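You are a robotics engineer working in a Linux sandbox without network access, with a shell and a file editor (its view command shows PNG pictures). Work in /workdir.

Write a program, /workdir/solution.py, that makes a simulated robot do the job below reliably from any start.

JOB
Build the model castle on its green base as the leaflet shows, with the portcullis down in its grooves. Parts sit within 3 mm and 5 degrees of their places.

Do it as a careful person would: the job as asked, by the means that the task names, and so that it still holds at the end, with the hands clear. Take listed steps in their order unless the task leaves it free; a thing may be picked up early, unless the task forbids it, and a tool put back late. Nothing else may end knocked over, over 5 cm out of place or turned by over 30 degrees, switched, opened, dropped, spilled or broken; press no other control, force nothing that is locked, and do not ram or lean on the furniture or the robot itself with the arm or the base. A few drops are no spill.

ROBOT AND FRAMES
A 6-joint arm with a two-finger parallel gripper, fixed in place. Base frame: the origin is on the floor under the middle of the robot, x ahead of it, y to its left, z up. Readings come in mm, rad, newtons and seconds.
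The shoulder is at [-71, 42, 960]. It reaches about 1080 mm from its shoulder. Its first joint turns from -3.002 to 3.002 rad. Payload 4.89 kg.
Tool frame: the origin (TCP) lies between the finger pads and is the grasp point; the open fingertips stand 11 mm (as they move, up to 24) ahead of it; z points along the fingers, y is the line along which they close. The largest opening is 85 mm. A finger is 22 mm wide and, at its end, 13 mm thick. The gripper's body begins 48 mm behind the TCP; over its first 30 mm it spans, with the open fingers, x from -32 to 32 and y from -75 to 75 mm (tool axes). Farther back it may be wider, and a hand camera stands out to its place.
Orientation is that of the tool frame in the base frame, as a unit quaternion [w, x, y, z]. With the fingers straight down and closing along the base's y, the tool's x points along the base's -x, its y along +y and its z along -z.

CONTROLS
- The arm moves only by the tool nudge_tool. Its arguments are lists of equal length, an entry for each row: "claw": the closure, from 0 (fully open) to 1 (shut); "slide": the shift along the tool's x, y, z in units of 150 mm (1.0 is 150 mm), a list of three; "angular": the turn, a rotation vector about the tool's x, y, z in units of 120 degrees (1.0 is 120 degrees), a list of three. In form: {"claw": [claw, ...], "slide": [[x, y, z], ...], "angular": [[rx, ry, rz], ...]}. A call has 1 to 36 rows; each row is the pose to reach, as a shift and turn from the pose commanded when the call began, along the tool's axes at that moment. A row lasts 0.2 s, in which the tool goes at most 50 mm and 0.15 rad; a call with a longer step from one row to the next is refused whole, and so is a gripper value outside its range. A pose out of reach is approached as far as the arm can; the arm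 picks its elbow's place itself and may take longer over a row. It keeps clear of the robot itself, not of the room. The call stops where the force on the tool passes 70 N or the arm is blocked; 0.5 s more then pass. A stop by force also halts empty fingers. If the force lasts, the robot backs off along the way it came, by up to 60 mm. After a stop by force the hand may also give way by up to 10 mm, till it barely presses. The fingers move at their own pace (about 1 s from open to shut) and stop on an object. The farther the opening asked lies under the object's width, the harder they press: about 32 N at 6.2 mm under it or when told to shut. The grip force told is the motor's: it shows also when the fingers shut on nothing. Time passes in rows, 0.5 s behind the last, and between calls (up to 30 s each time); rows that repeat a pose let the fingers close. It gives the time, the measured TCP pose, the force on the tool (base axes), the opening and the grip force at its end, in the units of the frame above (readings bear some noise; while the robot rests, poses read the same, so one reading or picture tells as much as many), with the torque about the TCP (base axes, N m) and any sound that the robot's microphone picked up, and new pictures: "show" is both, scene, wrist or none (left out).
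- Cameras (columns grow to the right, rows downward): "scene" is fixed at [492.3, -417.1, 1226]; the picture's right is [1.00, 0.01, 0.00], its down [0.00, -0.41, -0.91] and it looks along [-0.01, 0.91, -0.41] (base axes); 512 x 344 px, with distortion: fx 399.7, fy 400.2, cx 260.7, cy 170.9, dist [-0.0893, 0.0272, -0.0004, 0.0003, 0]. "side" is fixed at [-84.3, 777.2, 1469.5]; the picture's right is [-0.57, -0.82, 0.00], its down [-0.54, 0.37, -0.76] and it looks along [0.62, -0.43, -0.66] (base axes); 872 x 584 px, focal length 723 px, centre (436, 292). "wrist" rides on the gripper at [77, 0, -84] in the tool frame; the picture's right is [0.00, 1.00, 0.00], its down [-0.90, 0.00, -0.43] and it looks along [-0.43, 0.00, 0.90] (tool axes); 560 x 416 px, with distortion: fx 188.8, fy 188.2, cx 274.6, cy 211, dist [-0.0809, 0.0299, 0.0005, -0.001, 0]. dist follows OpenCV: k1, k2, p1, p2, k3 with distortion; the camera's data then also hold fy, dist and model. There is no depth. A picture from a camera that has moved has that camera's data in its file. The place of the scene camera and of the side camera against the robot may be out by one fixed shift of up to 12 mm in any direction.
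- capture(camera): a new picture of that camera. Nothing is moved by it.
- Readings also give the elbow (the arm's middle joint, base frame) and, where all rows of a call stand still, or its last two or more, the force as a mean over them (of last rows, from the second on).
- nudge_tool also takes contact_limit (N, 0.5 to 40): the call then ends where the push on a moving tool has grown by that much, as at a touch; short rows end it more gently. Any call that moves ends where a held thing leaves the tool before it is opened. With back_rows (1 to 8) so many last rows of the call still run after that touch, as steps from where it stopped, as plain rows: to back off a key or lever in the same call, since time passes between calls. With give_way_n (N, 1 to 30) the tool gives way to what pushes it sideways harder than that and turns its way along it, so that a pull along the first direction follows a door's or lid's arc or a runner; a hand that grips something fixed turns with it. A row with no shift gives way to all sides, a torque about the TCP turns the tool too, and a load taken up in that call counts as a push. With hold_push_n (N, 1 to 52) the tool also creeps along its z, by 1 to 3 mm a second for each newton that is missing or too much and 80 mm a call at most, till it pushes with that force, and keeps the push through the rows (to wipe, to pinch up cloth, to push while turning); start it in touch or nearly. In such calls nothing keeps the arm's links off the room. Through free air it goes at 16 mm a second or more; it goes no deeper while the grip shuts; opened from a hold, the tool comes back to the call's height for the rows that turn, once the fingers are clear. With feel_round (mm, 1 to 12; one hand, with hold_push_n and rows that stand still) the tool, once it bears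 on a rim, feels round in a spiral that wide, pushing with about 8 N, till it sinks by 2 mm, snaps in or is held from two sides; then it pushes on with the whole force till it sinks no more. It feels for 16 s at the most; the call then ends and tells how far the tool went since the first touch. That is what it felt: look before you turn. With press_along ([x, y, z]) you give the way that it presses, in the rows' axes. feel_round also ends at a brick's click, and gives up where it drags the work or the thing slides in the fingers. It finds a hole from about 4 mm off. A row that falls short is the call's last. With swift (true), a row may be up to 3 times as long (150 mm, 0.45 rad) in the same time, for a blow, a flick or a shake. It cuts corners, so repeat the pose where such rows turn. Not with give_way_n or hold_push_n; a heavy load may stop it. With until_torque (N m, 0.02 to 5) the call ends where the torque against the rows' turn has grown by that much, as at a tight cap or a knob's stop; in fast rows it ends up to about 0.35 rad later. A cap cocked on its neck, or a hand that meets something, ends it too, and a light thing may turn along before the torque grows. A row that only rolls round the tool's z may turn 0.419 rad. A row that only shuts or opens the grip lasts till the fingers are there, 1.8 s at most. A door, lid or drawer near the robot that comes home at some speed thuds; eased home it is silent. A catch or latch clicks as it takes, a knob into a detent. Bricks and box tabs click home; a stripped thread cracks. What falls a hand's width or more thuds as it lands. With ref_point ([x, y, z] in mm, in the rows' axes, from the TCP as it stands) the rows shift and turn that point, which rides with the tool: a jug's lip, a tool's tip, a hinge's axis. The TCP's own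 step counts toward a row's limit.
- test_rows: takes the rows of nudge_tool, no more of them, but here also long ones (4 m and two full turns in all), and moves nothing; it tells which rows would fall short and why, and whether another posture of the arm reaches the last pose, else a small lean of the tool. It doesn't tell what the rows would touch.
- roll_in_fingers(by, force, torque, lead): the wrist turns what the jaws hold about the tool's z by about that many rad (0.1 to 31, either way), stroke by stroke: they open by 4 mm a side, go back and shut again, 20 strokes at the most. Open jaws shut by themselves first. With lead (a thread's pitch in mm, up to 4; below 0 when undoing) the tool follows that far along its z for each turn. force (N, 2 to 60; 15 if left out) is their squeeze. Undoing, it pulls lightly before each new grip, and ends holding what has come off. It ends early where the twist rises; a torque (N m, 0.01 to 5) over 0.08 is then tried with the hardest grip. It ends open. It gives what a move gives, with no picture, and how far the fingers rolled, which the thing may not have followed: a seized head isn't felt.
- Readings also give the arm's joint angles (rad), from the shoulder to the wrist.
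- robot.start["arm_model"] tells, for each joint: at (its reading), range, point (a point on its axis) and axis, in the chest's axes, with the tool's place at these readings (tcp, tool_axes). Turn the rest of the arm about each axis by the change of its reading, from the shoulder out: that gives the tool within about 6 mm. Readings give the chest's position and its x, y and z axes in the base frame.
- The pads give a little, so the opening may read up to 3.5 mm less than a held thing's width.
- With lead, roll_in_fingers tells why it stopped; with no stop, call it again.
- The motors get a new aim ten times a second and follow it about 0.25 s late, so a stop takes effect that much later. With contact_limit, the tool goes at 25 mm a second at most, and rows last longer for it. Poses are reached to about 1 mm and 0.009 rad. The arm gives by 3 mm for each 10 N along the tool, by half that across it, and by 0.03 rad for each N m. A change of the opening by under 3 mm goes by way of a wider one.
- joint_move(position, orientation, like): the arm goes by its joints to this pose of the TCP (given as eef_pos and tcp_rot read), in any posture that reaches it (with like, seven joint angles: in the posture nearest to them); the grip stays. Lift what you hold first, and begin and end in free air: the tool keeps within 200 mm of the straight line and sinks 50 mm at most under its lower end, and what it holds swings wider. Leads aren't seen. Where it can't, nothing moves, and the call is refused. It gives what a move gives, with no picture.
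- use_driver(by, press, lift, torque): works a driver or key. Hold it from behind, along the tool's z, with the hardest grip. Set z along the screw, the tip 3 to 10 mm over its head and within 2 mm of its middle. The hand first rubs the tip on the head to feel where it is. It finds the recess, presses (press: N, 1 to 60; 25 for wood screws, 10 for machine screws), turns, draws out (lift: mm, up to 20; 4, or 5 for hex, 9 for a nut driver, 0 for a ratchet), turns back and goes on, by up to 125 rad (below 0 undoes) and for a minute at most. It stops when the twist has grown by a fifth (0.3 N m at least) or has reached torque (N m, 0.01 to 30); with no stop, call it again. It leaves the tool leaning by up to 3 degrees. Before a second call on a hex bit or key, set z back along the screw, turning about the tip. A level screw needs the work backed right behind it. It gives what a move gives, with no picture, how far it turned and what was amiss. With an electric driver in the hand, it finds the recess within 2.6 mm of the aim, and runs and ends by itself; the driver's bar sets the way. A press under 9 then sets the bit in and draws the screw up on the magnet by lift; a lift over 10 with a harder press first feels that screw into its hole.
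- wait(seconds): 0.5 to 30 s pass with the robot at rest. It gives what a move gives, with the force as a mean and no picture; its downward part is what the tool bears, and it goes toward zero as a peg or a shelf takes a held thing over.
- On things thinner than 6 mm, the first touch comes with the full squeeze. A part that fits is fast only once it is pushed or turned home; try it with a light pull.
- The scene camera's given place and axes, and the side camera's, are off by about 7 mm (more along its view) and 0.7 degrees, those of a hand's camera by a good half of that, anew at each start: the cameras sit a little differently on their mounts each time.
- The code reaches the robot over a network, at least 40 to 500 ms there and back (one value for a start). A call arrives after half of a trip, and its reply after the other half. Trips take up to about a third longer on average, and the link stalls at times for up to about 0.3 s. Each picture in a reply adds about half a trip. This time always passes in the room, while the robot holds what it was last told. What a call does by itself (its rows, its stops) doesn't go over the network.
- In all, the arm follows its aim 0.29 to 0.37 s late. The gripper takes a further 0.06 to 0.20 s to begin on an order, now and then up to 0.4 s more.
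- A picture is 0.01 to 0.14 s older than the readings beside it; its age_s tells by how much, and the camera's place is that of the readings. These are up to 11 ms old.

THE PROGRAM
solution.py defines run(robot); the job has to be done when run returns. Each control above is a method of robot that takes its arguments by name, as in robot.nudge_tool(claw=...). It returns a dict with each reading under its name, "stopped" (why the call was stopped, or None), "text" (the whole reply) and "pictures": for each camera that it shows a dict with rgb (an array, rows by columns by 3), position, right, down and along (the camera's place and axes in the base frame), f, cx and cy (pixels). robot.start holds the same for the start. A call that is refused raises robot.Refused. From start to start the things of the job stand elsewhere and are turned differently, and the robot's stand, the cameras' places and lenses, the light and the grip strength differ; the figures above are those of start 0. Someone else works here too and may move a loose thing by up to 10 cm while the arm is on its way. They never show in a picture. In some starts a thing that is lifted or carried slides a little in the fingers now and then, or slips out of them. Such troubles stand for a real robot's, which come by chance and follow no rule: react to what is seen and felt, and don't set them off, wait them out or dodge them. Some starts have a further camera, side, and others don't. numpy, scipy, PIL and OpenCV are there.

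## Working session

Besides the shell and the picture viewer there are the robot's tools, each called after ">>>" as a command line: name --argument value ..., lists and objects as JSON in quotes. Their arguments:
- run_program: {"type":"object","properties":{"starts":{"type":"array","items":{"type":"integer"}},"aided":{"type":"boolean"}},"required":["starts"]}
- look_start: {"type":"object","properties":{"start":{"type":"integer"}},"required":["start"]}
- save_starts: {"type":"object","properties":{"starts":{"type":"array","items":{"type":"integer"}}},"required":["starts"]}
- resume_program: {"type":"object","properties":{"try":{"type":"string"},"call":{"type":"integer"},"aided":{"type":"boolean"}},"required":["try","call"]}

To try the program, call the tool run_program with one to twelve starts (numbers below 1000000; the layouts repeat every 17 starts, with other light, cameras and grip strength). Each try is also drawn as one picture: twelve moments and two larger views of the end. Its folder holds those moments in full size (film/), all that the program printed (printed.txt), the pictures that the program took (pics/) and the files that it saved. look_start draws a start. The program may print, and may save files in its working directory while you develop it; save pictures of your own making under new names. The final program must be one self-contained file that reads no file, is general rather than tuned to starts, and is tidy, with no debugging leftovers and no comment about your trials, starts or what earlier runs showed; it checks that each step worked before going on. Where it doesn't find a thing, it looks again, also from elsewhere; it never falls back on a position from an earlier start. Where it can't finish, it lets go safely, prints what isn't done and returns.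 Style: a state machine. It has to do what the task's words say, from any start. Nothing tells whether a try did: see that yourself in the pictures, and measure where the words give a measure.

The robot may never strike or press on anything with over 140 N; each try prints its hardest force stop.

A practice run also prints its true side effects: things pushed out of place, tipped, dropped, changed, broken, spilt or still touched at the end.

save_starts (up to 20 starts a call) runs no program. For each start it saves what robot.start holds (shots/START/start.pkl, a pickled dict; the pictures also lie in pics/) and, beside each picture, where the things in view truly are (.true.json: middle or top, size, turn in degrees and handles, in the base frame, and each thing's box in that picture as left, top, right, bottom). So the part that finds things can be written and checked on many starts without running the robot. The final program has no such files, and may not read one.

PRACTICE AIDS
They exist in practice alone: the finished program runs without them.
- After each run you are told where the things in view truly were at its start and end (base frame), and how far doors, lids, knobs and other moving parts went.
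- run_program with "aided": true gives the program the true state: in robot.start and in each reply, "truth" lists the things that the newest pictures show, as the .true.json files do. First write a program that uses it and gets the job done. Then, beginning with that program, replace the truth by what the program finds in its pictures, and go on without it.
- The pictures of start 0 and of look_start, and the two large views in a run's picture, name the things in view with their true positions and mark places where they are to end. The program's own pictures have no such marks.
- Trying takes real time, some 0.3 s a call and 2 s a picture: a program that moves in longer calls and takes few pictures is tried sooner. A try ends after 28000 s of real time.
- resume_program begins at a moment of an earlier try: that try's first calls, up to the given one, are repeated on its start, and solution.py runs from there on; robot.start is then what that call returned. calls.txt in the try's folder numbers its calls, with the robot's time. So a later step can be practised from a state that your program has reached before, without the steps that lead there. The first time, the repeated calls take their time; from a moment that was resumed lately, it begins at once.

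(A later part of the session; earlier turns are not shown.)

View /workdir/v/a.png

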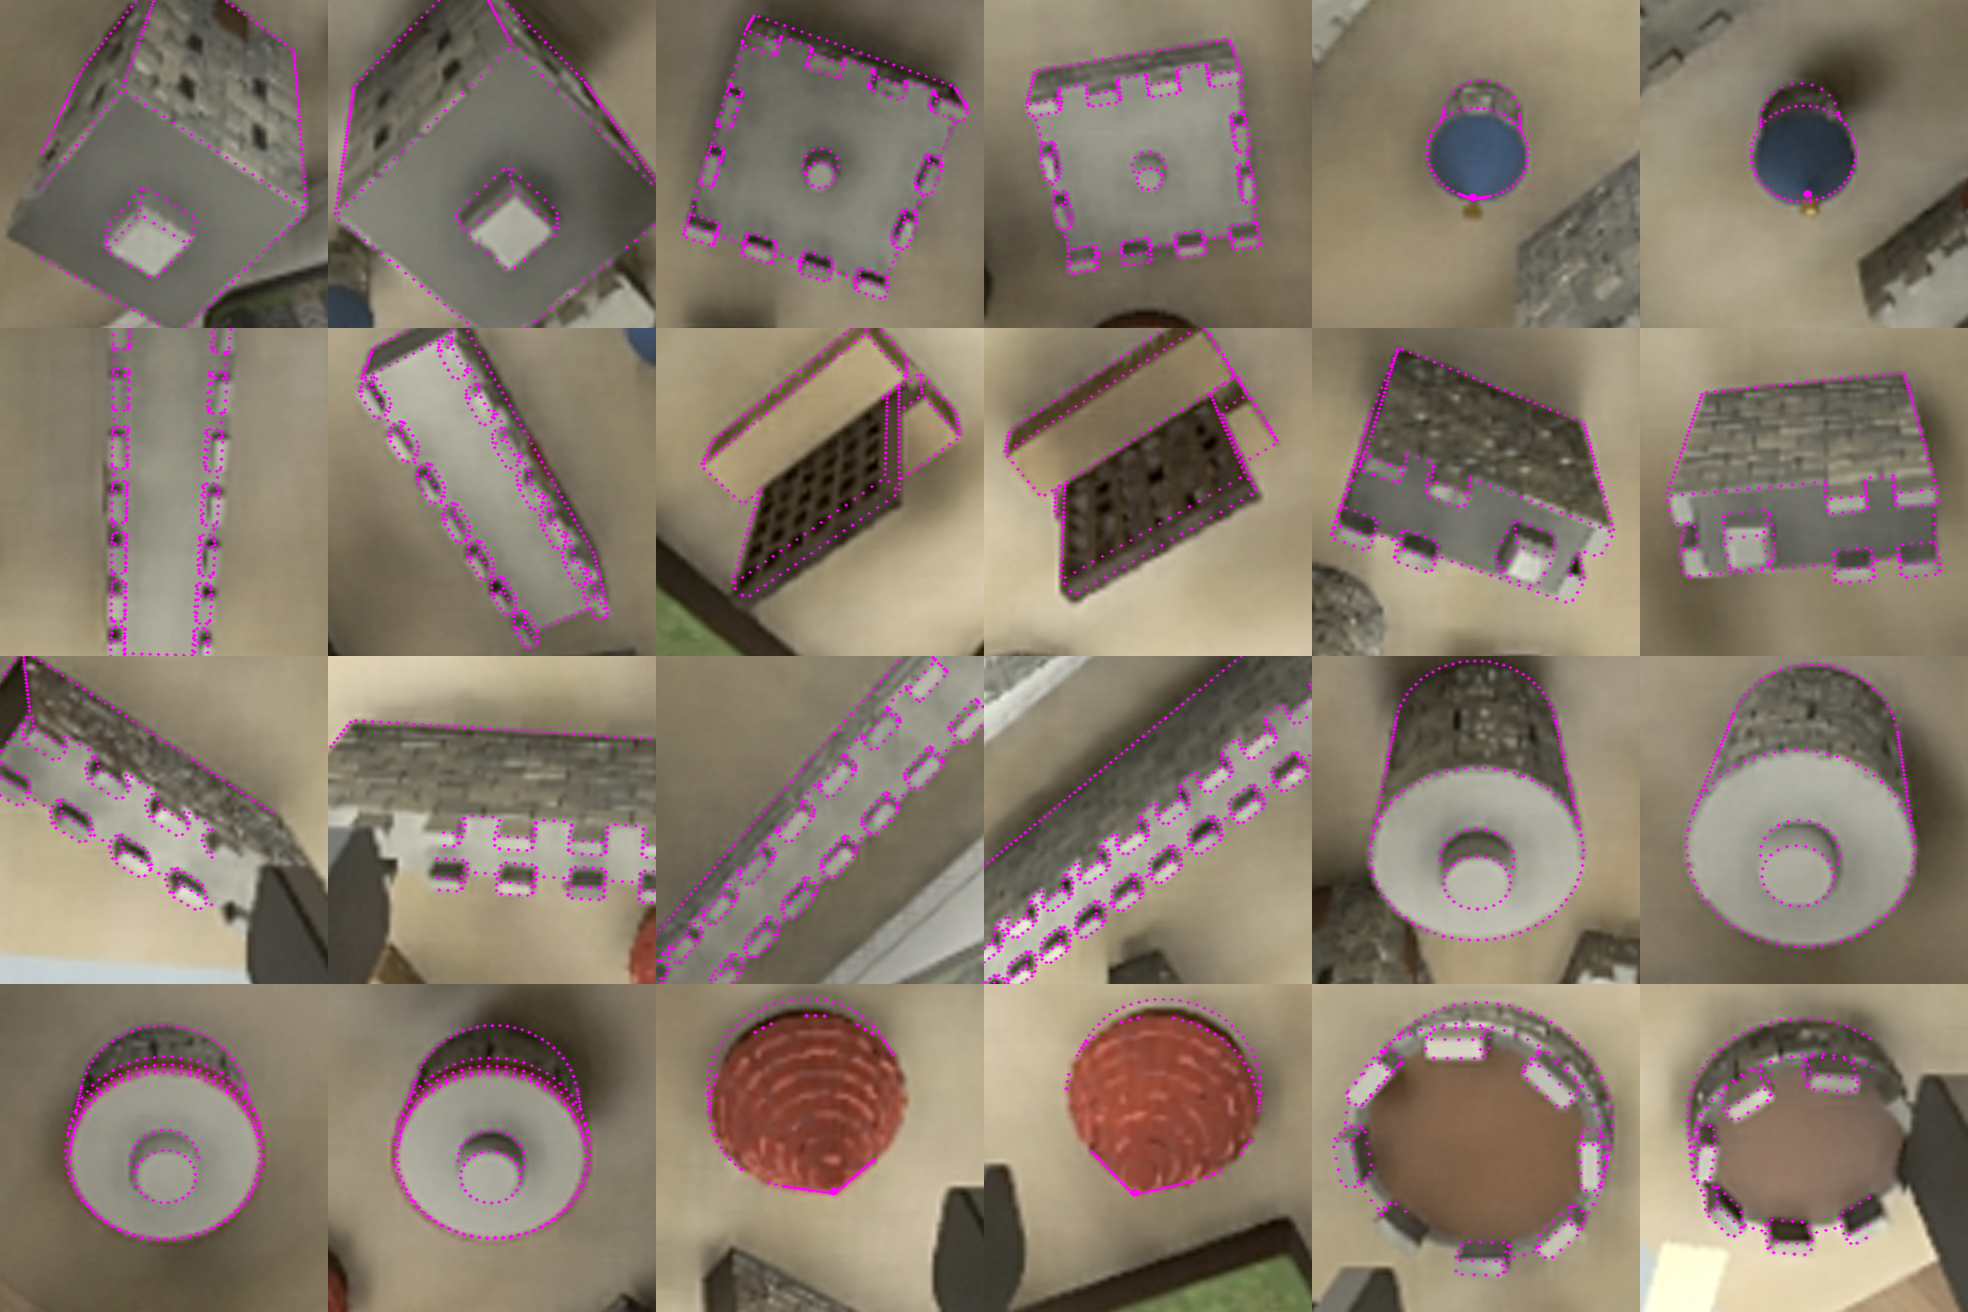

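```bash
cd /workdir; ls; ls dev dev/src runs; wc -l dev/src/*.py; cat dev/build.py; cat dev/src/00_head.py dev/src/10_shapes.py dev/src/20_kit.py
```

```text
dev
pics
runs
shots
solution.py
start0
v
dev:
build.py
cal0.py
cal1.py
crops.py
dbg.py
exp2_common.py
exp_common.py
leaf.py
leafcmp.py
lib.py
meas.py
meas2.py
meas3.py
poses5.pkl
rect.py
src
t1.py
t2.py
t3.py
util.py
x5.npy
x6_0.npy
x6_2.npy
x6_6.npy

dev/src:
00_head.py
10_shapes.py
20_kit.py
30_view.py

runs:
002_start1
003_start0
004_start0
005_start0
006_start0
006_start2
006_start6
007_start2
   77 dev/src/00_head.py
  142 dev/src/10_shapes.py
   49 dev/src/20_kit.py
  152 dev/src/30_view.py
  420 total
import glob,sys
src=''.join(open(f).read() for f in sorted(glob.glob('/workdir/dev/src/*.py')))
open('/workdir/dev/lib.py','w').write(src)
if len(sys.argv)>1:
    extra=''.join(open(f).read() for f in sys.argv[1:] if f!='-')
    open('/workdir/solution.py','w').write(src.rstrip()+'\n'+('\n\n'+extra if extra else ''))
"""Builds the model castle on its green base, step by step as the leaflet shows.

The hand camera is calibrated on the base, every part is found by fitting its 3D model to the
edges in several pictures, and a state machine then fetches, seats and checks the parts in turn.
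Lengths are in mm, angles in rad, forces in N; poses are 4 x 4 matrices in the robot's base frame.
"""
import math
from dataclasses import dataclass, field

import cv2
import numpy as np
from scipy.spatial.transform import Rotation

UP = np.array([0.0, 0.0, 1.0])
DEG = math.pi / 180


# ---------------------------------------------------------------- geometry

def unit(v):
    return v / np.maximum(np.linalg.norm(v, axis=-1, keepdims=True), 1e-9)


def wrap(angle, period=2 * math.pi):
    return (angle + period / 2) % period - period / 2


def rotation(vector):
    return Rotation.from_rotvec(vector).as_matrix()


def rotation_vector(matrix):
    return Rotation.from_matrix(matrix).as_rotvec()


def pose(position=(0, 0, 0), axes=np.eye(3)):
    result = np.eye(4)
    result[:3, :3], result[:3, 3] = axes, position
    return result


def upright(x, y, z, yaw=0.0):
    return pose((x, y, z), rotation(UP * yaw))


def inverse(p):
    return pose(-p[:3, :3].T @ p[:3, 3], p[:3, :3].T)


def apply(p, points):
    return np.asarray(points, float) @ p[:3, :3].T + p[:3, 3]


def shifted(p, shift):
    return pose(p[:3, 3] + shift, p[:3, :3])


def turned(p, vector, about):
    """The pose p after a turn by a rotation vector about a point."""
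    turn = rotation(vector)
    return pose(turn @ (p[:3, 3] - about) + about, turn @ p[:3, :3])


def heading(p):
    return math.atan2(p[1, 0], p[0, 0])


def tilt(p):
    """The angle between the z axis of p and the upward vertical."""
    return math.acos(np.clip(p[2, 2], -1, 1))


def gap(p, q):
    """The level distance between two poses."""
    return float(np.linalg.norm(p[:2, 3] - q[:2, 3]))


# ---------------------------------------------------------------- solid models

class Solid:
    """A convex prism or frustum, given by its lower and upper outline (counter-clockwise)."""

    def __init__(self, lower, upper, side, cap, is_round=False):
        self.lower, self.upper, self.side, self.cap, self.is_round = lower, upper, side, cap, is_round
        normals = unit(np.cross(np.roll(lower, -1, 0) - lower, upper - lower))
        offsets = np.r_[(normals * lower).sum(1), upper[0, 2], -lower[0, 2]]
        self.planes = np.c_[np.vstack([normals, UP, -UP]), -offsets]
        self.corners = np.vstack([lower, upper])
        self.is_detail = np.ptp(self.corners, axis=0).max() < 16


def box(length, width, z0, z1, x=0.0, y=0.0, yaw=0.0, taper=0.0, side="stone", cap="pale"):
    def outline(z, inset):
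        signs = np.array([[-1, -1, 0], [1, -1, 0], [1, 1, 0], [-1, 1, 0]])
        return apply(upright(x, y, z, yaw), signs * [length / 2 - inset, width / 2 - inset, 0])
    return Solid(outline(z0, 0), outline(z1, taper), side, cap)


def drum(r0, r1, z0, z1, x=0.0, y=0.0, side="stone", cap="pale"):
    count = 24 if r0 > 9 else 12
    angles = np.arange(count) * 2 * math.pi / count
    ring = np.c_[np.cos(angles), np.sin(angles), np.zeros(count)] * (1 + 3.3 / count ** 2)
    return Solid(ring * r0 + [x, y, z0], ring * r1 + [x, y, z1], side, cap, is_round=True)


def plane_table(solids):
    """The solids' planes, grouped into arrays (solids, planes, 4) by their number."""
    counts = sorted({len(s.planes) for s in solids})
    return [np.array([s.planes for s in solids if len(s.planes) == n], np.float32) for n in counts]


def clearance(table, points):
    """How far each point lies outside the solids (negative inside; a lower bound near corners)."""
    points = np.c_[points, np.ones(len(points))].astype(np.float32).T
    return np.min([(group @ points).max(1).min(0) for group in table], axis=0)


def hidden(table, points, eye):
    """Whether the solids block the line of sight from each point to the eye."""
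    start = np.c_[points, np.ones(len(points))].astype(np.float32).T
    blocked = np.zeros(len(points), bool)
    for group in table:
        near = group @ start + 0.12
        far = (group @ np.r_[eye, 1].astype(np.float32))[..., None] + 0.12
        cut = near / np.where(np.abs(near - far) < 1e-6, 1e-6, near - far)
        enter = np.where(near > 0, np.where(far > 0, 2, cut), 0).max(1)
        leave = np.where(far > 0, cut, 1).min(1)
        blocked |= (enter < leave).any(0)
    return blocked


def along_line(a, b, spacing):
    """Evenly spaced points between a and b, their direction, and the length each stands for."""
    length = np.linalg.norm(b - a)
    count = max(1, round(length / spacing))
    points = a + np.outer((np.arange(count) + 0.5) / count, b - a)
    return points, np.tile(unit(b - a), (count, 1)), np.full(count, length / count)


class Shape:
    """A rigid thing made of solids; its origin is the middle of its foot.

    turn is the smallest turn about z that leaves it as it was (0 for a round thing), and lines
    are painted edges.
    """

    def __init__(self, name, solids, turn=math.pi, lines=(), spacing=2.0):
        self.name, self.solids, self.turn, self.spacing = name, solids, turn, spacing
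        self.table = plane_table(solids)
        self.hull = plane_table([s for s in solids if not s.is_detail] or solids)
        self.corners = np.vstack([s.corners for s in solids])
        self.height = self.corners[:, 2].max()
        self.radius = np.linalg.norm(self.corners[:, :2], axis=1).max()
        self.middle = UP * self.height / 2
        self.reach = np.linalg.norm(self.corners - self.middle, axis=1).max()
        self.creases = self._creases(lines)
        self.skin, self.skin_normal, self.skin_material = self._skin()

    def _creases(self, lines):
        """Points, directions and weights along the edges where the surface really bends."""
        pieces = []
        for s in self.solids:
            ends = [(ring[i - 1], ring[i]) for ring in (s.lower, s.upper) for i in range(len(ring))]
            ends += [] if s.is_round else list(zip(s.lower, s.upper))
            for a, b in ends:
                points, ways, lengths = along_line(a, b, self.spacing)
                pieces.append((points, ways, lengths * (0.5 if s.is_detail else 1.0)))
        points, ways, weights = map(np.concatenate, zip(*pieces))
        first = unit(np.cross(ways, [0.31, 0.57, 0.76]))
        second = np.cross(ways, first)
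        inside = np.mean([clearance(self.table, points + 0.35 * (first * math.cos(a) + second * math.sin(a))) < 0
                          for a in np.arange(16) * math.pi / 8], axis=0)
        bends = (np.abs(inside - 0.5) > 0.1) & (inside < 0.9)
        pieces = [(points[bends], ways[bends], weights[bends])]
        pieces += [along_line(np.array(a, float), np.array(b, float), self.spacing) for a, b in lines]
        return tuple(map(np.concatenate, zip(*pieces)))

    def _skin(self):
        """Points spread over the outer surface, with their normals and materials."""
        pieces, step = [], 2 * self.spacing
        for s in self.solids:
            for i in range(len(s.lower)):
                for low, high in zip(*(self._across(ring[i - 1], ring[i], s.lower, i) for ring in (s.lower, s.upper))):
                    pieces.append((along_line(low, high, step)[0], s.planes[(i - 1) % len(s.lower), :3], s.side))
            for ring, normal, material in ((s.upper, UP, s.cap), (s.lower, -UP, s.side)):
                low, high = ring.min(0), ring.max(0)
                grid = np.array([(x, y, low[2]) for x in along_line(low, high * [1, 0, 0] + low * [0, 1, 1], step)[0][:, 0]
                                 for y in along_line(low, high * [0, 1, 0] + low * [1, 0, 1], step)[0][:, 1]])
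                pieces.append((grid[clearance([s.planes[None]], grid) < 0.01], normal, material))
        points = np.vstack([p for p, _, _ in pieces])
        normals = np.vstack([np.tile(n, (len(p), 1)) for p, n, _ in pieces])
        materials = np.concatenate([np.full(len(p), m, "U8") for p, _, m in pieces])
        outer = clearance(self.table, points + 0.2 * normals) > 0
        return points[outer], normals[outer], materials[outer]

    def _across(self, a, b, lower, i):
        count = max(1, round(np.linalg.norm(lower[i] - lower[i - 1]) / (2 * self.spacing)))
        return a + np.outer((np.arange(count) + 0.5) / count, b - a)

    def edges(self, eye):
        """The edges seen from an eye (in the shape's frame), with the outlines of round solids."""
        pieces = [self.creases]
        for s in self.solids:
            if not s.is_round or s.is_detail:
                continue
            low, high = s.lower.mean(0), s.upper.mean(0)
            r0, r1 = (np.linalg.norm(ring[0] - ring.mean(0)) * 0.9943 for ring in (s.lower, s.upper))
            off = eye - low
            cosine = (r0 + (r1 - r0) * off[2] / (high - low)[2]) / max(np.linalg.norm(off[:2]), 1e-6)
            if abs(cosine) < 1:
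                for sign in (-1, 1):
                    angle = math.atan2(off[1], off[0]) + sign * math.acos(cosine)
                    out = np.array([math.cos(angle), math.sin(angle), 0])
                    pieces.append(along_line(low + r0 * out, high + r1 * out, self.spacing))
        points, ways, weights = map(np.concatenate, zip(*pieces))
        seen = ~hidden(self.table, points + 0.3 * unit(eye - points), eye)
        return points[seen], ways[seen], weights[seen]


# ---------------------------------------------------------------- the kit

def merlons(xs, ys, z, yaw=0.0):
    return [box(7, 3, z, z + 6, x, y, yaw) for x in xs for y in ys]


def round_peg(z, x=0.0, y=0.0):
    return drum(7, 6, z, z + 7, x, y, side="pale")


def flat_peg(length, width, z, x=0.0, y=0.0, yaw=0.0):
    return box(length, width, z, z + 7, x, y, yaw, taper=0.8, side="pale")


def wall(name, length, count):
    return Shape(name, [box(length, 14, 0, 36)] + merlons(np.linspace(-1, 1, count) * (length / 2 - 4), (-5.5, 5.5), 36))


PLATE = 18.0  # height of the base's plate
YARD = [(-16, -89), (-16, -60), (-85, -60), (-85, 60), (85, 60), (85, -60), (16, -60), (16, -89)]
BASE = Shape("base", [box(229, 179, 0, PLATE, side="dark", cap="lawn"), flat_peg(12.5, 12.5, PLATE, 0, 4),
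                      flat_peg(17, 7, PLATE, 0, 60)]
             + [round_peg(PLATE, x, y) for x in (-85, 85) for y in (-60, 60)]
             + [flat_peg(17, 7, PLATE, x, -60) for x in (-41.5, 41.5)]
             + [flat_peg(7, 17, PLATE, x, 0) for x in (-85, 85)],
             turn=2 * math.pi, spacing=2.5,
             lines=[((*a, PLATE), (*b, PLATE)) for a, b in zip(YARD, YARD[1:])])
KEEP = Shape("keep", [box(42, 42, 0, 70, cap="slate"), flat_peg(12.5, 12.5, 70)], turn=math.pi / 2)
TALL_DRUM = Shape("tall drum", [drum(20, 20, 0, 50), round_peg(50)], turn=0)
SHORT_DRUM = Shape("short drum", [drum(20, 20, 0, 22), drum(20.6, 20.6, 22, 26.5, side="red", cap="red"),
                                  drum(19.6, 19.6, 26.5, 28, side="pale"), round_peg(28)], turn=0)
LONG_WALL = wall("long wall", 128, 11)
SHORT_WALL = wall("short wall", 78, 6)
PIER = Shape("gate pier", [box(44, 18, 0, 48, 2, cap="slate"), flat_peg(8.5, 8.5, 48, -10)]
             + [box(4, 6, 0, 48, -22, y, side="pale") for y in (-6, 6)] + merlons((8.5, 20.5), (-7.5, 7.5), 48),
             turn=2 * math.pi)
PORTCULLIS = Shape("portcullis", [box(38, 4, 0, 47, side="dark", cap="dark")])
HOLDER = Shape("portcullis holder", [box(50, 13.5, 0, 12, 0, y, side="wood", cap="wood") for y in (-9.25, 9.25)])
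LINTEL = Shape("lintel", [box(80, 22, 0, 20)] + merlons(np.linspace(-36, 36, 7), (-9.5, 9.5), 20))
BATTLEMENT = Shape("battlement", [drum(22.5, 22.5, 0, 13, cap="brown")]
                   + [box(3, 8.5, 13, 19, 20.3 * math.cos(a), 20.3 * math.sin(a), a) for a in np.arange(8) * math.pi / 4],
                   turn=math.pi / 4)
CONE = Shape("cone roof", [drum(22, 22, 0, 10, side="dark", cap="red"), drum(22, 0.5, 10, 43, side="red", cap="red")], turn=0)
ROOF = Shape("keep roof", [box(48, 48, 0, 13), drum(4, 3, 13, 19, side="pale")]
             + merlons((-20.5, -6.8, 6.8, 20.5), (-22.5, 22.5), 13) + merlons((-22.5, 22.5), (-7, 7), 13, math.pi / 2),
             turn=math.pi / 2)
TURRET = Shape("turret", [drum(10, 10, 0, 22), drum(12, 0.5, 22, 42, side="blue", cap="blue")], turn=0)
```

```bash
cd /workdir; cat dev/src/30_view.py; cat dev/dbg.py; cat dev/t3.py; cat dev/exp2_common.py; cat solution.py | tail -80
```

```text
# ---------------------------------------------------------------- pictures

def sample(image, pixels):
    """The image's values at pixels of any array shape (..., 2)."""
    flat = np.asarray(pixels, np.float32).reshape(-1, 2)
    rows = np.vstack([flat, np.zeros((-len(flat) % 256 or 256, 2), np.float32)]).reshape(-1, 256, 2)
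    values = cv2.remap(image, rows, None, cv2.INTER_LINEAR, borderMode=cv2.BORDER_REPLICATE)
    return values.reshape(-1, *image.shape[2:])[:len(flat)].reshape(*pixels.shape[:-1], *image.shape[2:])


def blur(image, sigma):
    return cv2.GaussianBlur(image, (0, 0), sigma)


class View:
    """A picture with its camera. Its tones are log brightness, red over green, and green over blue."""

    def __init__(self, picture):
        axes = Rotation.from_matrix(np.array([picture[k] for k in ("right", "down", "along")], float).T).as_matrix()
        self.given = self.pose = pose(picture["position"], axes)
        self.focal = np.array([picture["f"], picture.get("fy", picture["f"])])
        self.centre = np.array([picture["cx"], picture["cy"]])
        self.distortion = np.array(picture.get("dist", np.zeros(5)), float)
        red, green, blue = np.log(np.asarray(picture["rgb"], np.float32) + 12).transpose(2, 0, 1)
        self.tones = np.dstack([(red + green + blue) / 3, 2.5 * (red - green), 2 * (green - blue)])
        self.size = np.array(red.shape[::-1])
        self.clear = np.ones(red.shape, np.float32)  # 0 where the hand is in the way

    @property
    def eye(self):
        return self.pose[:3, 3]

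    def project(self, points):
        local = (points - self.eye) @ self.pose[:3, :3]
        depth = np.maximum(local[..., 2], 1e-3)
        x, y = np.clip(local[..., 0] / depth, -4, 4), np.clip(local[..., 1] / depth, -4, 4)
        k1, k2, p1, p2, _ = self.distortion
        r2 = x * x + y * y
        scale = 1 + r2 * (k1 + k2 * r2)
        return np.stack([x * scale + 2 * p1 * x * y + p2 * (r2 + 2 * x * x),
                         y * scale + 2 * p2 * x * y + p1 * (r2 + 2 * y * y)], -1) * self.focal + self.centre

    def rays(self, pixels):
        matrix = np.array([[self.focal[0], 0, self.centre[0]], [0, self.focal[1], self.centre[1]], [0, 0, 1]])
        flat = cv2.undistortPointsIter(np.array(pixels, float).reshape(-1, 1, 2), matrix, self.distortion, None, None,
                                       (cv2.TERM_CRITERIA_COUNT, 20, 0)).reshape(-1, 2)
        return np.c_[flat, np.ones(len(flat))] @ self.pose[:3, :3].T

    def on_level(self, pixels, z):
        rays = self.rays(pixels)
        return self.eye + rays * ((z - self.eye[2]) / np.minimum(rays[:, 2], -1e-3))[:, None]

    def shows(self, pixels):
        """Whether the pixels are inside the picture and not behind the hand."""
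        inside = ((pixels > 3) & (pixels < self.size - 4)).all(-1)
        return inside & (sample(self.clear, pixels) > 0.99)

    def slopes(self, points):
        """The pixels of the points, and how they move for each mm along x, y and z: (n, 2), (n, 2, 3)."""
        pixels = self.project(points)
        return pixels, np.stack([self.project(points + 0.1 * axis) - pixels for axis in np.eye(3)], -1) * 10


# ---------------------------------------------------------------- fitting models to pictures

@dataclass(eq=False)
class Thing:
    """A shape at a pose."""
    shape: Shape
    pose: np.ndarray

    @property
    def middle(self):
        return apply(self.pose, self.shape.middle)

    @property
    def corners(self):
        return apply(self.pose, self.shape.corners)

    @property
    def skin(self):
        return apply(self.pose, self.shape.skin)


def in_sight(view, points, others):
    """Whether the view shows each point, past the hand and the other things."""
    seen = view.shows(view.project(points))
    if not seen.any():
        return seen
    middle = points[seen].mean(0)
    spread, way = np.linalg.norm(points[seen] - middle, axis=1).max(), unit(view.eye - middle)
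    for other in others:
        off = other.middle - middle
        if np.linalg.norm(off - way * max(off @ way, 0)) < spread + other.shape.reach and seen.any():
            back = inverse(other.pose)
            seen[seen] = ~hidden(other.shape.table, apply(back, points[seen]), apply(back, view.eye))
    return seen


OFFSETS = np.arange(-6, 6.01, 0.5)  # pixels across an edge at which its strength is taken


def edge_profiles(thing, view, others):
    """For each visible edge point: its place, its pixel's motion across the edge, its weight and profile."""
    points, ways, weights = thing.shape.edges(apply(inverse(thing.pose), view.eye))
    points, ways = apply(thing.pose, points), ways @ thing.pose[:3, :3].T
    seen = in_sight(view, points, others)
    points, ways, weights = points[seen], ways[seen], weights[seen]
    pixels, slopes = view.slopes(points)
    tangents = np.einsum("nij,nj->ni", slopes, ways)
    weights = weights * np.linalg.norm(tangents, axis=1)
    tangents = unit(tangents)
    normals = tangents[:, ::-1] * [1, -1]
    steps = np.arange(OFFSETS[0] - 1.5, OFFSETS[-1] + 1.51, 0.5)
    line = pixels[:, None] + normals[:, None] * steps[:, None]
    tones = sum(sample(view.tones, line + tangents[:, None] * k) for k in (-1.5, 0, 1.5)) / 3
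    rise = (tones[:, 6:] - tones[:, :-6] + 2 * (tones[:, 5:-1] - tones[:, 1:-5]) + 2 * (tones[:, 4:-2] - tones[:, 2:-4])) / 5
    return points, np.einsum("ni,nij->nj", normals, slopes), weights, (rise ** 2).sum(-1)


ON_TABLE = np.array([20, 20, 0, 0, 0, 0.3])  # freedom (mm, rad) along and about x, y, z of a standing thing


def fit(thing, views, others=(), freedom=ON_TABLE, frame=np.eye(3), widths=(2.5, 1.5, 0.9)):
    """Moves the thing till its edges lie on those in the views; returns how well they then agree (0 to 1).

    freedom gives the expected size of the shift along, and the turn about, the axes of frame.
    """
    total, agreement = np.zeros(6), 0.0
    for width in widths:
        parts = [edge_profiles(thing, view, others) for view in views]
        points, slopes, weights, strength = map(np.concatenate, zip(*parts))
        if weights.sum() < 25:
            return 0.0
        middle = thing.middle
        jacobian = np.c_[slopes @ frame, np.cross(points - middle, slopes) @ frame] * freedom
        strength = strength / (strength.mean(1, keepdims=True) + 0.04 ** 2)
        evidence = strength ** 1.5
        step = np.zeros(6)
        for _ in range(14):
            miss = OFFSETS - (jacobian @ step)[:, None]
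            share = evidence * np.exp(-0.5 * (miss / width) ** 2)
            share /= share.sum(1, keepdims=True) + 2.5 * width
            trust = share.sum(1) * weights / 4
            pull = (share * miss).sum(1) * weights / 4
            step += 1.6 * np.linalg.solve((jacobian.T * trust) @ jacobian + np.eye(6), jacobian.T @ pull - total - step)
        total += step
        thing.pose = shifted(turned(thing.pose, frame @ (step * freedom)[3:], middle), frame @ (step * freedom)[:3])
        agreement = float(trust.sum() * 4 / weights.sum())
    return agreement


from lib import *
import pickle,glob,json,time
def mkview(pic,x=None):
    v=View(pic);v.rgb=pic['rgb']
    if x is not None: v.pose=v.given@pose(x[:3],rotation(x[3:6]/200))
    for pl in ([(0,416),(0,390),(100,300),(150,288),(185,238),(212,238),(212,285),(195,340),(355,340),(338,285),(338,238),(365,238),(400,288),(450,300),(560,380),(560,416)],):
        cv2.fillPoly(v.clear,[np.array(pl)],0)
    v.clear=cv2.erode(v.clear,np.ones((15,15)))
    return v
def overlay(view,things,others=(),half=50,z=4,at=None,gamma=.75):
    u,v=view.project(things[0].middle if at is None else at)
    M=np.array([[z,0,-(u-half)*z],[0,z,-(v-half)*z]])
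    rgb=view.rgb if hasattr(view,'rgb') else tones2rgb(view.tones)
    im=cv2.warpAffine(rgb[...,::-1].copy(),M,(int(2*half*z),int(2*half*z)),flags=cv2.INTER_CUBIC)
    im=(255*(im/255.)**gamma).astype(np.uint8)
    for t in things:
        p=edge_profiles(t,view,[o for o in list(others)+list(things) if o is not t])[0]
        for q in view.project(p)@M[:,:2].T+M[:,2]: cv2.circle(im,tuple(np.round(q*4).astype(int).tolist()),4,(255,0,255),-1,cv2.LINE_AA,2)
    return im
def tones2rgb(t):
    g=t[...,0]-t[...,1]/7.5+t[...,2]/6
    return np.clip(np.exp(np.dstack([g+t[...,1]/2.5,g,g-t[...,2]/2]))-12,0,255).astype(np.uint8)
def sheet(ims,n,out='/workdir/v/a.png'):
    ims=list(ims)
    while len(ims)%n: ims.append(ims[0]*0)
    cv2.imwrite(out,np.vstack([np.hstack(ims[i:i+n]) for i in range(0,len(ims),n)]))
from dbg import *
x=np.load('x5.npy');L=pickle.load(open('../runs/005_start0/log.pkl','rb'))
init={'keep':(KEEP,664.7,502.2,55),'roof':(ROOF,648.3,398,35.5),'turret':(TURRET,603.5,527.8,0),'lintel':(LINTEL,586,472,-37),'port':(PORTCULLIS,352.4,464.8,-45),'pier':(PIER,510,573,31),'pier2':(PIER,662,240,-34),'swall':(SHORT_WALL,361,564,17),'lwall':(LONG_WALL,600,588,138),'tall':(TALL_DRUM,748,376,0),'short':(SHORT_DRUM,740,274,0),'cone':(CONE,427,527,0),'batt':(BATTLEMENT,258,478,45),'base':(BASE,484,357,-45)}
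T={k:Thing(s,upright(a,b,739.8,d*DEG)) for k,(s,a,b,d) in init.items()}
T['holder']=Thing(HOLDER,T['port'].pose.copy())
VV={k:[mkview(r['pictures']['wrist'],x) for t,r in L if t==k] for k in T};VV['holder']=VV['port']
if __name__=='__main__':
  ims=[]
  for k,t in T.items():
    o=[q for q in T.values() if q is not t];t0=time.time()
    a=fit(t,VV[k],o);dt=time.time()-t0
    S=[]
    for v in VV[k]:
        q=Thing(t.shape,t.pose.copy());fit(q,[v],o);S.append([*(q.pose[:2,3]-t.pose[:2,3]),wrap(heading(q.pose)-heading(t.pose))/DEG])
    print(k,t.pose[:2,3].round(2),round(heading(t.pose)/DEG,1),round(a,2),round(dt,2),np.std(S,0).round(2))
    if k not in('pier2','base','holder'): ims+=[overlay(VV[k][i],[t]+([T['holder']] if k=='port' else []),[q for q in o if q is not T['holder']],half=41,at=t.middle+UP*t.shape.height*.15) for i in (1,4)]
  sheet(ims,6)
  pickle.dump({k:t.pose for k,t in T.items()},open('poses5.pkl','wb'))
import numpy as np, cv2, pickle, math
from scipy.spatial.transform import Rotation as Rot
UP=np.array([0,0,1.])
def q2R(q): return Rot.from_quat([q[1],q[2],q[3],q[0]]).as_matrix()
def rot(v): return Rot.from_rotvec(v).as_matrix()
def wrap(a): return (a+math.pi)%(2*math.pi)-math.pi
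def down(yaw):
    c,s=math.cos(yaw),math.sin(yaw)
    return np.array([[c,s,0],[s,-c,0],[0,0,-1.]])
def split(R):
    ax=np.cross(-UP,R[:,2]);s=np.linalg.norm(ax)
    lean=ax*(math.atan2(s,-R[2,2])/s) if s>1e-9 else np.zeros(3)
    x=rot(-lean)@R[:,0]
    return math.atan2(x[1],x[0]),lean
def ik(p,R):
    W=p-242*R[:,2]-np.array([60,0,960.])
    q1=math.atan2(W[1],W[0])-math.asin(133.3/math.hypot(W[0],W[1]))
    er=np.array([math.cos(q1),math.sin(q1),0]);el=np.cross(UP,er)
    a5=np.cross(R[:,2],el);a5/=np.linalg.norm(a5)
    J=W-100*a5
    return math.hypot(J@er,J[2]),math.atan2(-a5@R[:,1]*-1,-a5@R[:,0]),q1
class Arm:
    def __init__(s,robot):
        s.r=robot; s.last=robot.start; s.p=np.array(robot.start['eef_pos']); s.R=q2R(robot.start['tcp_rot']); s.claw=0; s.log=[]
    def go(s,p,R=None,claw=None,show='none',step=45,hold=0,quiet=False,**kw):
        R=s.R if R is None else R; p=np.array(p,float)
        if claw is not None: s.claw=claw
        y0,l0=split(s.R);y1,l1=split(R)
        a0,a1=ik(s.p,s.R),ik(p,R)
        guess=(a1[2]-a1[1])-(a0[2]-a0[1])
        dy=guess+wrap(y1-y0-guess)
        if abs(dy)>2.9:
            s.go((s.p+p)/2,rot((l0+l1)/2)@down(y0+dy/2)); return s.go(p,R,None,show,step,hold,**kw)
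        n=max(1,math.ceil(np.linalg.norm(p-s.p)/step),math.ceil(math.hypot(dy,np.linalg.norm(l1-l0))/.135))
        f=[(i+1)/n for i in range(n)]+[1]*hold
        r=s.r.nudge_tool(claw=[s.claw]*len(f),slide=[(s.R.T@(p-s.p)*t/150).tolist() for t in f],angular=[(Rot.from_matrix(s.R.T@rot(l0+(l1-l0)*t)@down(y0+dy*t)).as_rotvec()/math.radians(120)).tolist() for t in f],show=show,**kw)
        s.last=r
        pm=np.array(r['eef_pos']);Rm=q2R(r['tcp_rot'])
        if not quiet: print('go',p.round(1),'err',(pm-p).round(2),np.degrees(Rot.from_matrix(Rm@R.T).as_rotvec()).round(2),'F',r['ft_force'],'w',r['grip_width'],r['stopped'],'t',r['time'],'q6',r['joint angles'][6],round(a1[1],3),round(a1[0]))
        if r['stopped'] or (np.linalg.norm(pm-p)>9 and np.linalg.norm(r['ft_force'])<4): s.p,s.R=pm,Rm
        else: s.p,s.R=p,R
        return r
    def look(s,tag,p,R=None,**kw):
        r=s.go(p,R,hold=1,show='wrist',**kw); s.log.append((tag,r)); return r
    def save(s,n='log.pkl'): pickle.dump(s.log,open(n,'wb'))
import numpy as np, cv2, pickle, math
from scipy.spatial.transform import Rotation as Rot
UP=np.array([0,0,1.])
def q2R(q): return Rot.from_quat([q[1],q[2],q[3],q[0]]).as_matrix()
def rot(v): return Rot.from_rotvec(v).as_matrix()
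def wrap(a): return (a+math.pi)%(2*math.pi)-math.pi
def down(yaw):
    c,s=math.cos(yaw),math.sin(yaw)
    return np.array([[c,s,0],[s,-c,0],[0,0,-1.]])
def split(R):
    ax=np.cross(-UP,R[:,2]);s=np.linalg.norm(ax)
    lean=ax*(math.atan2(s,-R[2,2])/s) if s>1e-9 else np.zeros(3)
    x=rot(-lean)@R[:,0]
    return math.atan2(x[1],x[0]),lean
def ik(p,R):
    W=p-242*R[:,2]-np.array([60,0,960.])
    q1=math.atan2(W[1],W[0])-math.asin(133.3/math.hypot(W[0],W[1]))
    er=np.array([math.cos(q1),math.sin(q1),0]);el=np.cross(UP,er)
    a5=np.cross(R[:,2],el);a5/=np.linalg.norm(a5)
    J=W-100*a5
    return math.hypot(J@er,J[2]),math.atan2(-a5@R[:,1]*-1,-a5@R[:,0]),q1
class Arm:
    def __init__(s,robot):
        s.r=robot; s.last=robot.start; s.p=np.array(robot.start['eef_pos']); s.R=q2R(robot.start['tcp_rot']); s.claw=0; s.log=[]
    def go(s,p,R=None,claw=None,show='none',step=45,hold=0,quiet=False,**kw):
        R=s.R if R is None else R; p=np.array(p,float)
        if claw is not None: s.claw=claw
        y0,l0=split(s.R);y1,l1=split(R)
        a0,a1=ik(s.p,s.R),ik(p,R)
        guess=(a1[2]-a1[1])-(a0[2]-a0[1])
        dy=guess+wrap(y1-y0-guess)
        if abs(dy)>2.9:
            s.go((s.p+p)/2,rot((l0+l1)/2)@down(y0+dy/2)); return s.go(p,R,None,show,step,hold,**kw)
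        n=max(1,math.ceil(np.linalg.norm(p-s.p)/step),math.ceil(math.hypot(dy,np.linalg.norm(l1-l0))/.135))
        f=[(i+1)/n for i in range(n)]+[1]*hold
        r=s.r.nudge_tool(claw=[s.claw]*len(f),slide=[(s.R.T@(p-s.p)*t/150).tolist() for t in f],angular=[(Rot.from_matrix(s.R.T@rot(l0+(l1-l0)*t)@down(y0+dy*t)).as_rotvec()/math.radians(120)).tolist() for t in f],show=show,**kw)
        s.last=r
        pm=np.array(r['eef_pos']);Rm=q2R(r['tcp_rot'])
        if not quiet: print('go',p.round(1),'err',(pm-p).round(2),np.degrees(Rot.from_matrix(Rm@R.T).as_rotvec()).round(2),'F',r['ft_force'],'w',r['grip_width'],r['stopped'],'t',r['time'],'q6',r['joint angles'][6],round(a1[1],3),round(a1[0]))
        if r['stopped'] or (np.linalg.norm(pm-p)>9 and np.linalg.norm(r['ft_force'])<4): s.p,s.R=pm,Rm
        else: s.p,s.R=p,R
        return r
    def look(s,tag,p,R=None,**kw):
        r=s.go(p,R,hold=1,show='wrist',**kw); s.log.append((tag,r)); return r
    def save(s,n='log.pkl'): pickle.dump(s.log,open(n,'wb'))
def run(robot):
    import sys
    sys.stdout=open('out.txt','w')
    a=Arm(robot)
    R=down(math.radians(225))
    P=np.array([480,330,900.])
    a.go(P,R,hold=1)
    rng=np.random.default_rng(0)
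    def rep(n):
        for i in range(n):
            r=robot.wait(seconds=.5); print('   wait',(np.array(r['eef_pos'])-a.p).round(2),r['time'],r['chest position'])
    for k in range(3):
        a.go(P+[60,-60,0],hold=0); rep(3)
        a.go(P,hold=3); rep(1)
    for k in range(4):
        T=P+rng.uniform(-50,50,3)
        r=a.go(T,hold=1,step=20)
        for i in range(3):
            r=a.go(a.p+T-r['eef_pos'],hold=0,quiet=True); print('   corr',(np.array(r['eef_pos'])-T).round(2),(a.p-T).round(2))
    print('steps x')
    for k in range(8): r=a.go(a.p+[.3,0,0])
    print('steps z')
    for k in range(8): r=a.go(a.p+[0,0,-4])
    print('claw')
    for c in [.2,.4,.6,.8,.9,1,.8,.6,.4,.2,0]: r=a.go(a.p,claw=c,hold=2)
    sys.stdout.flush()
```

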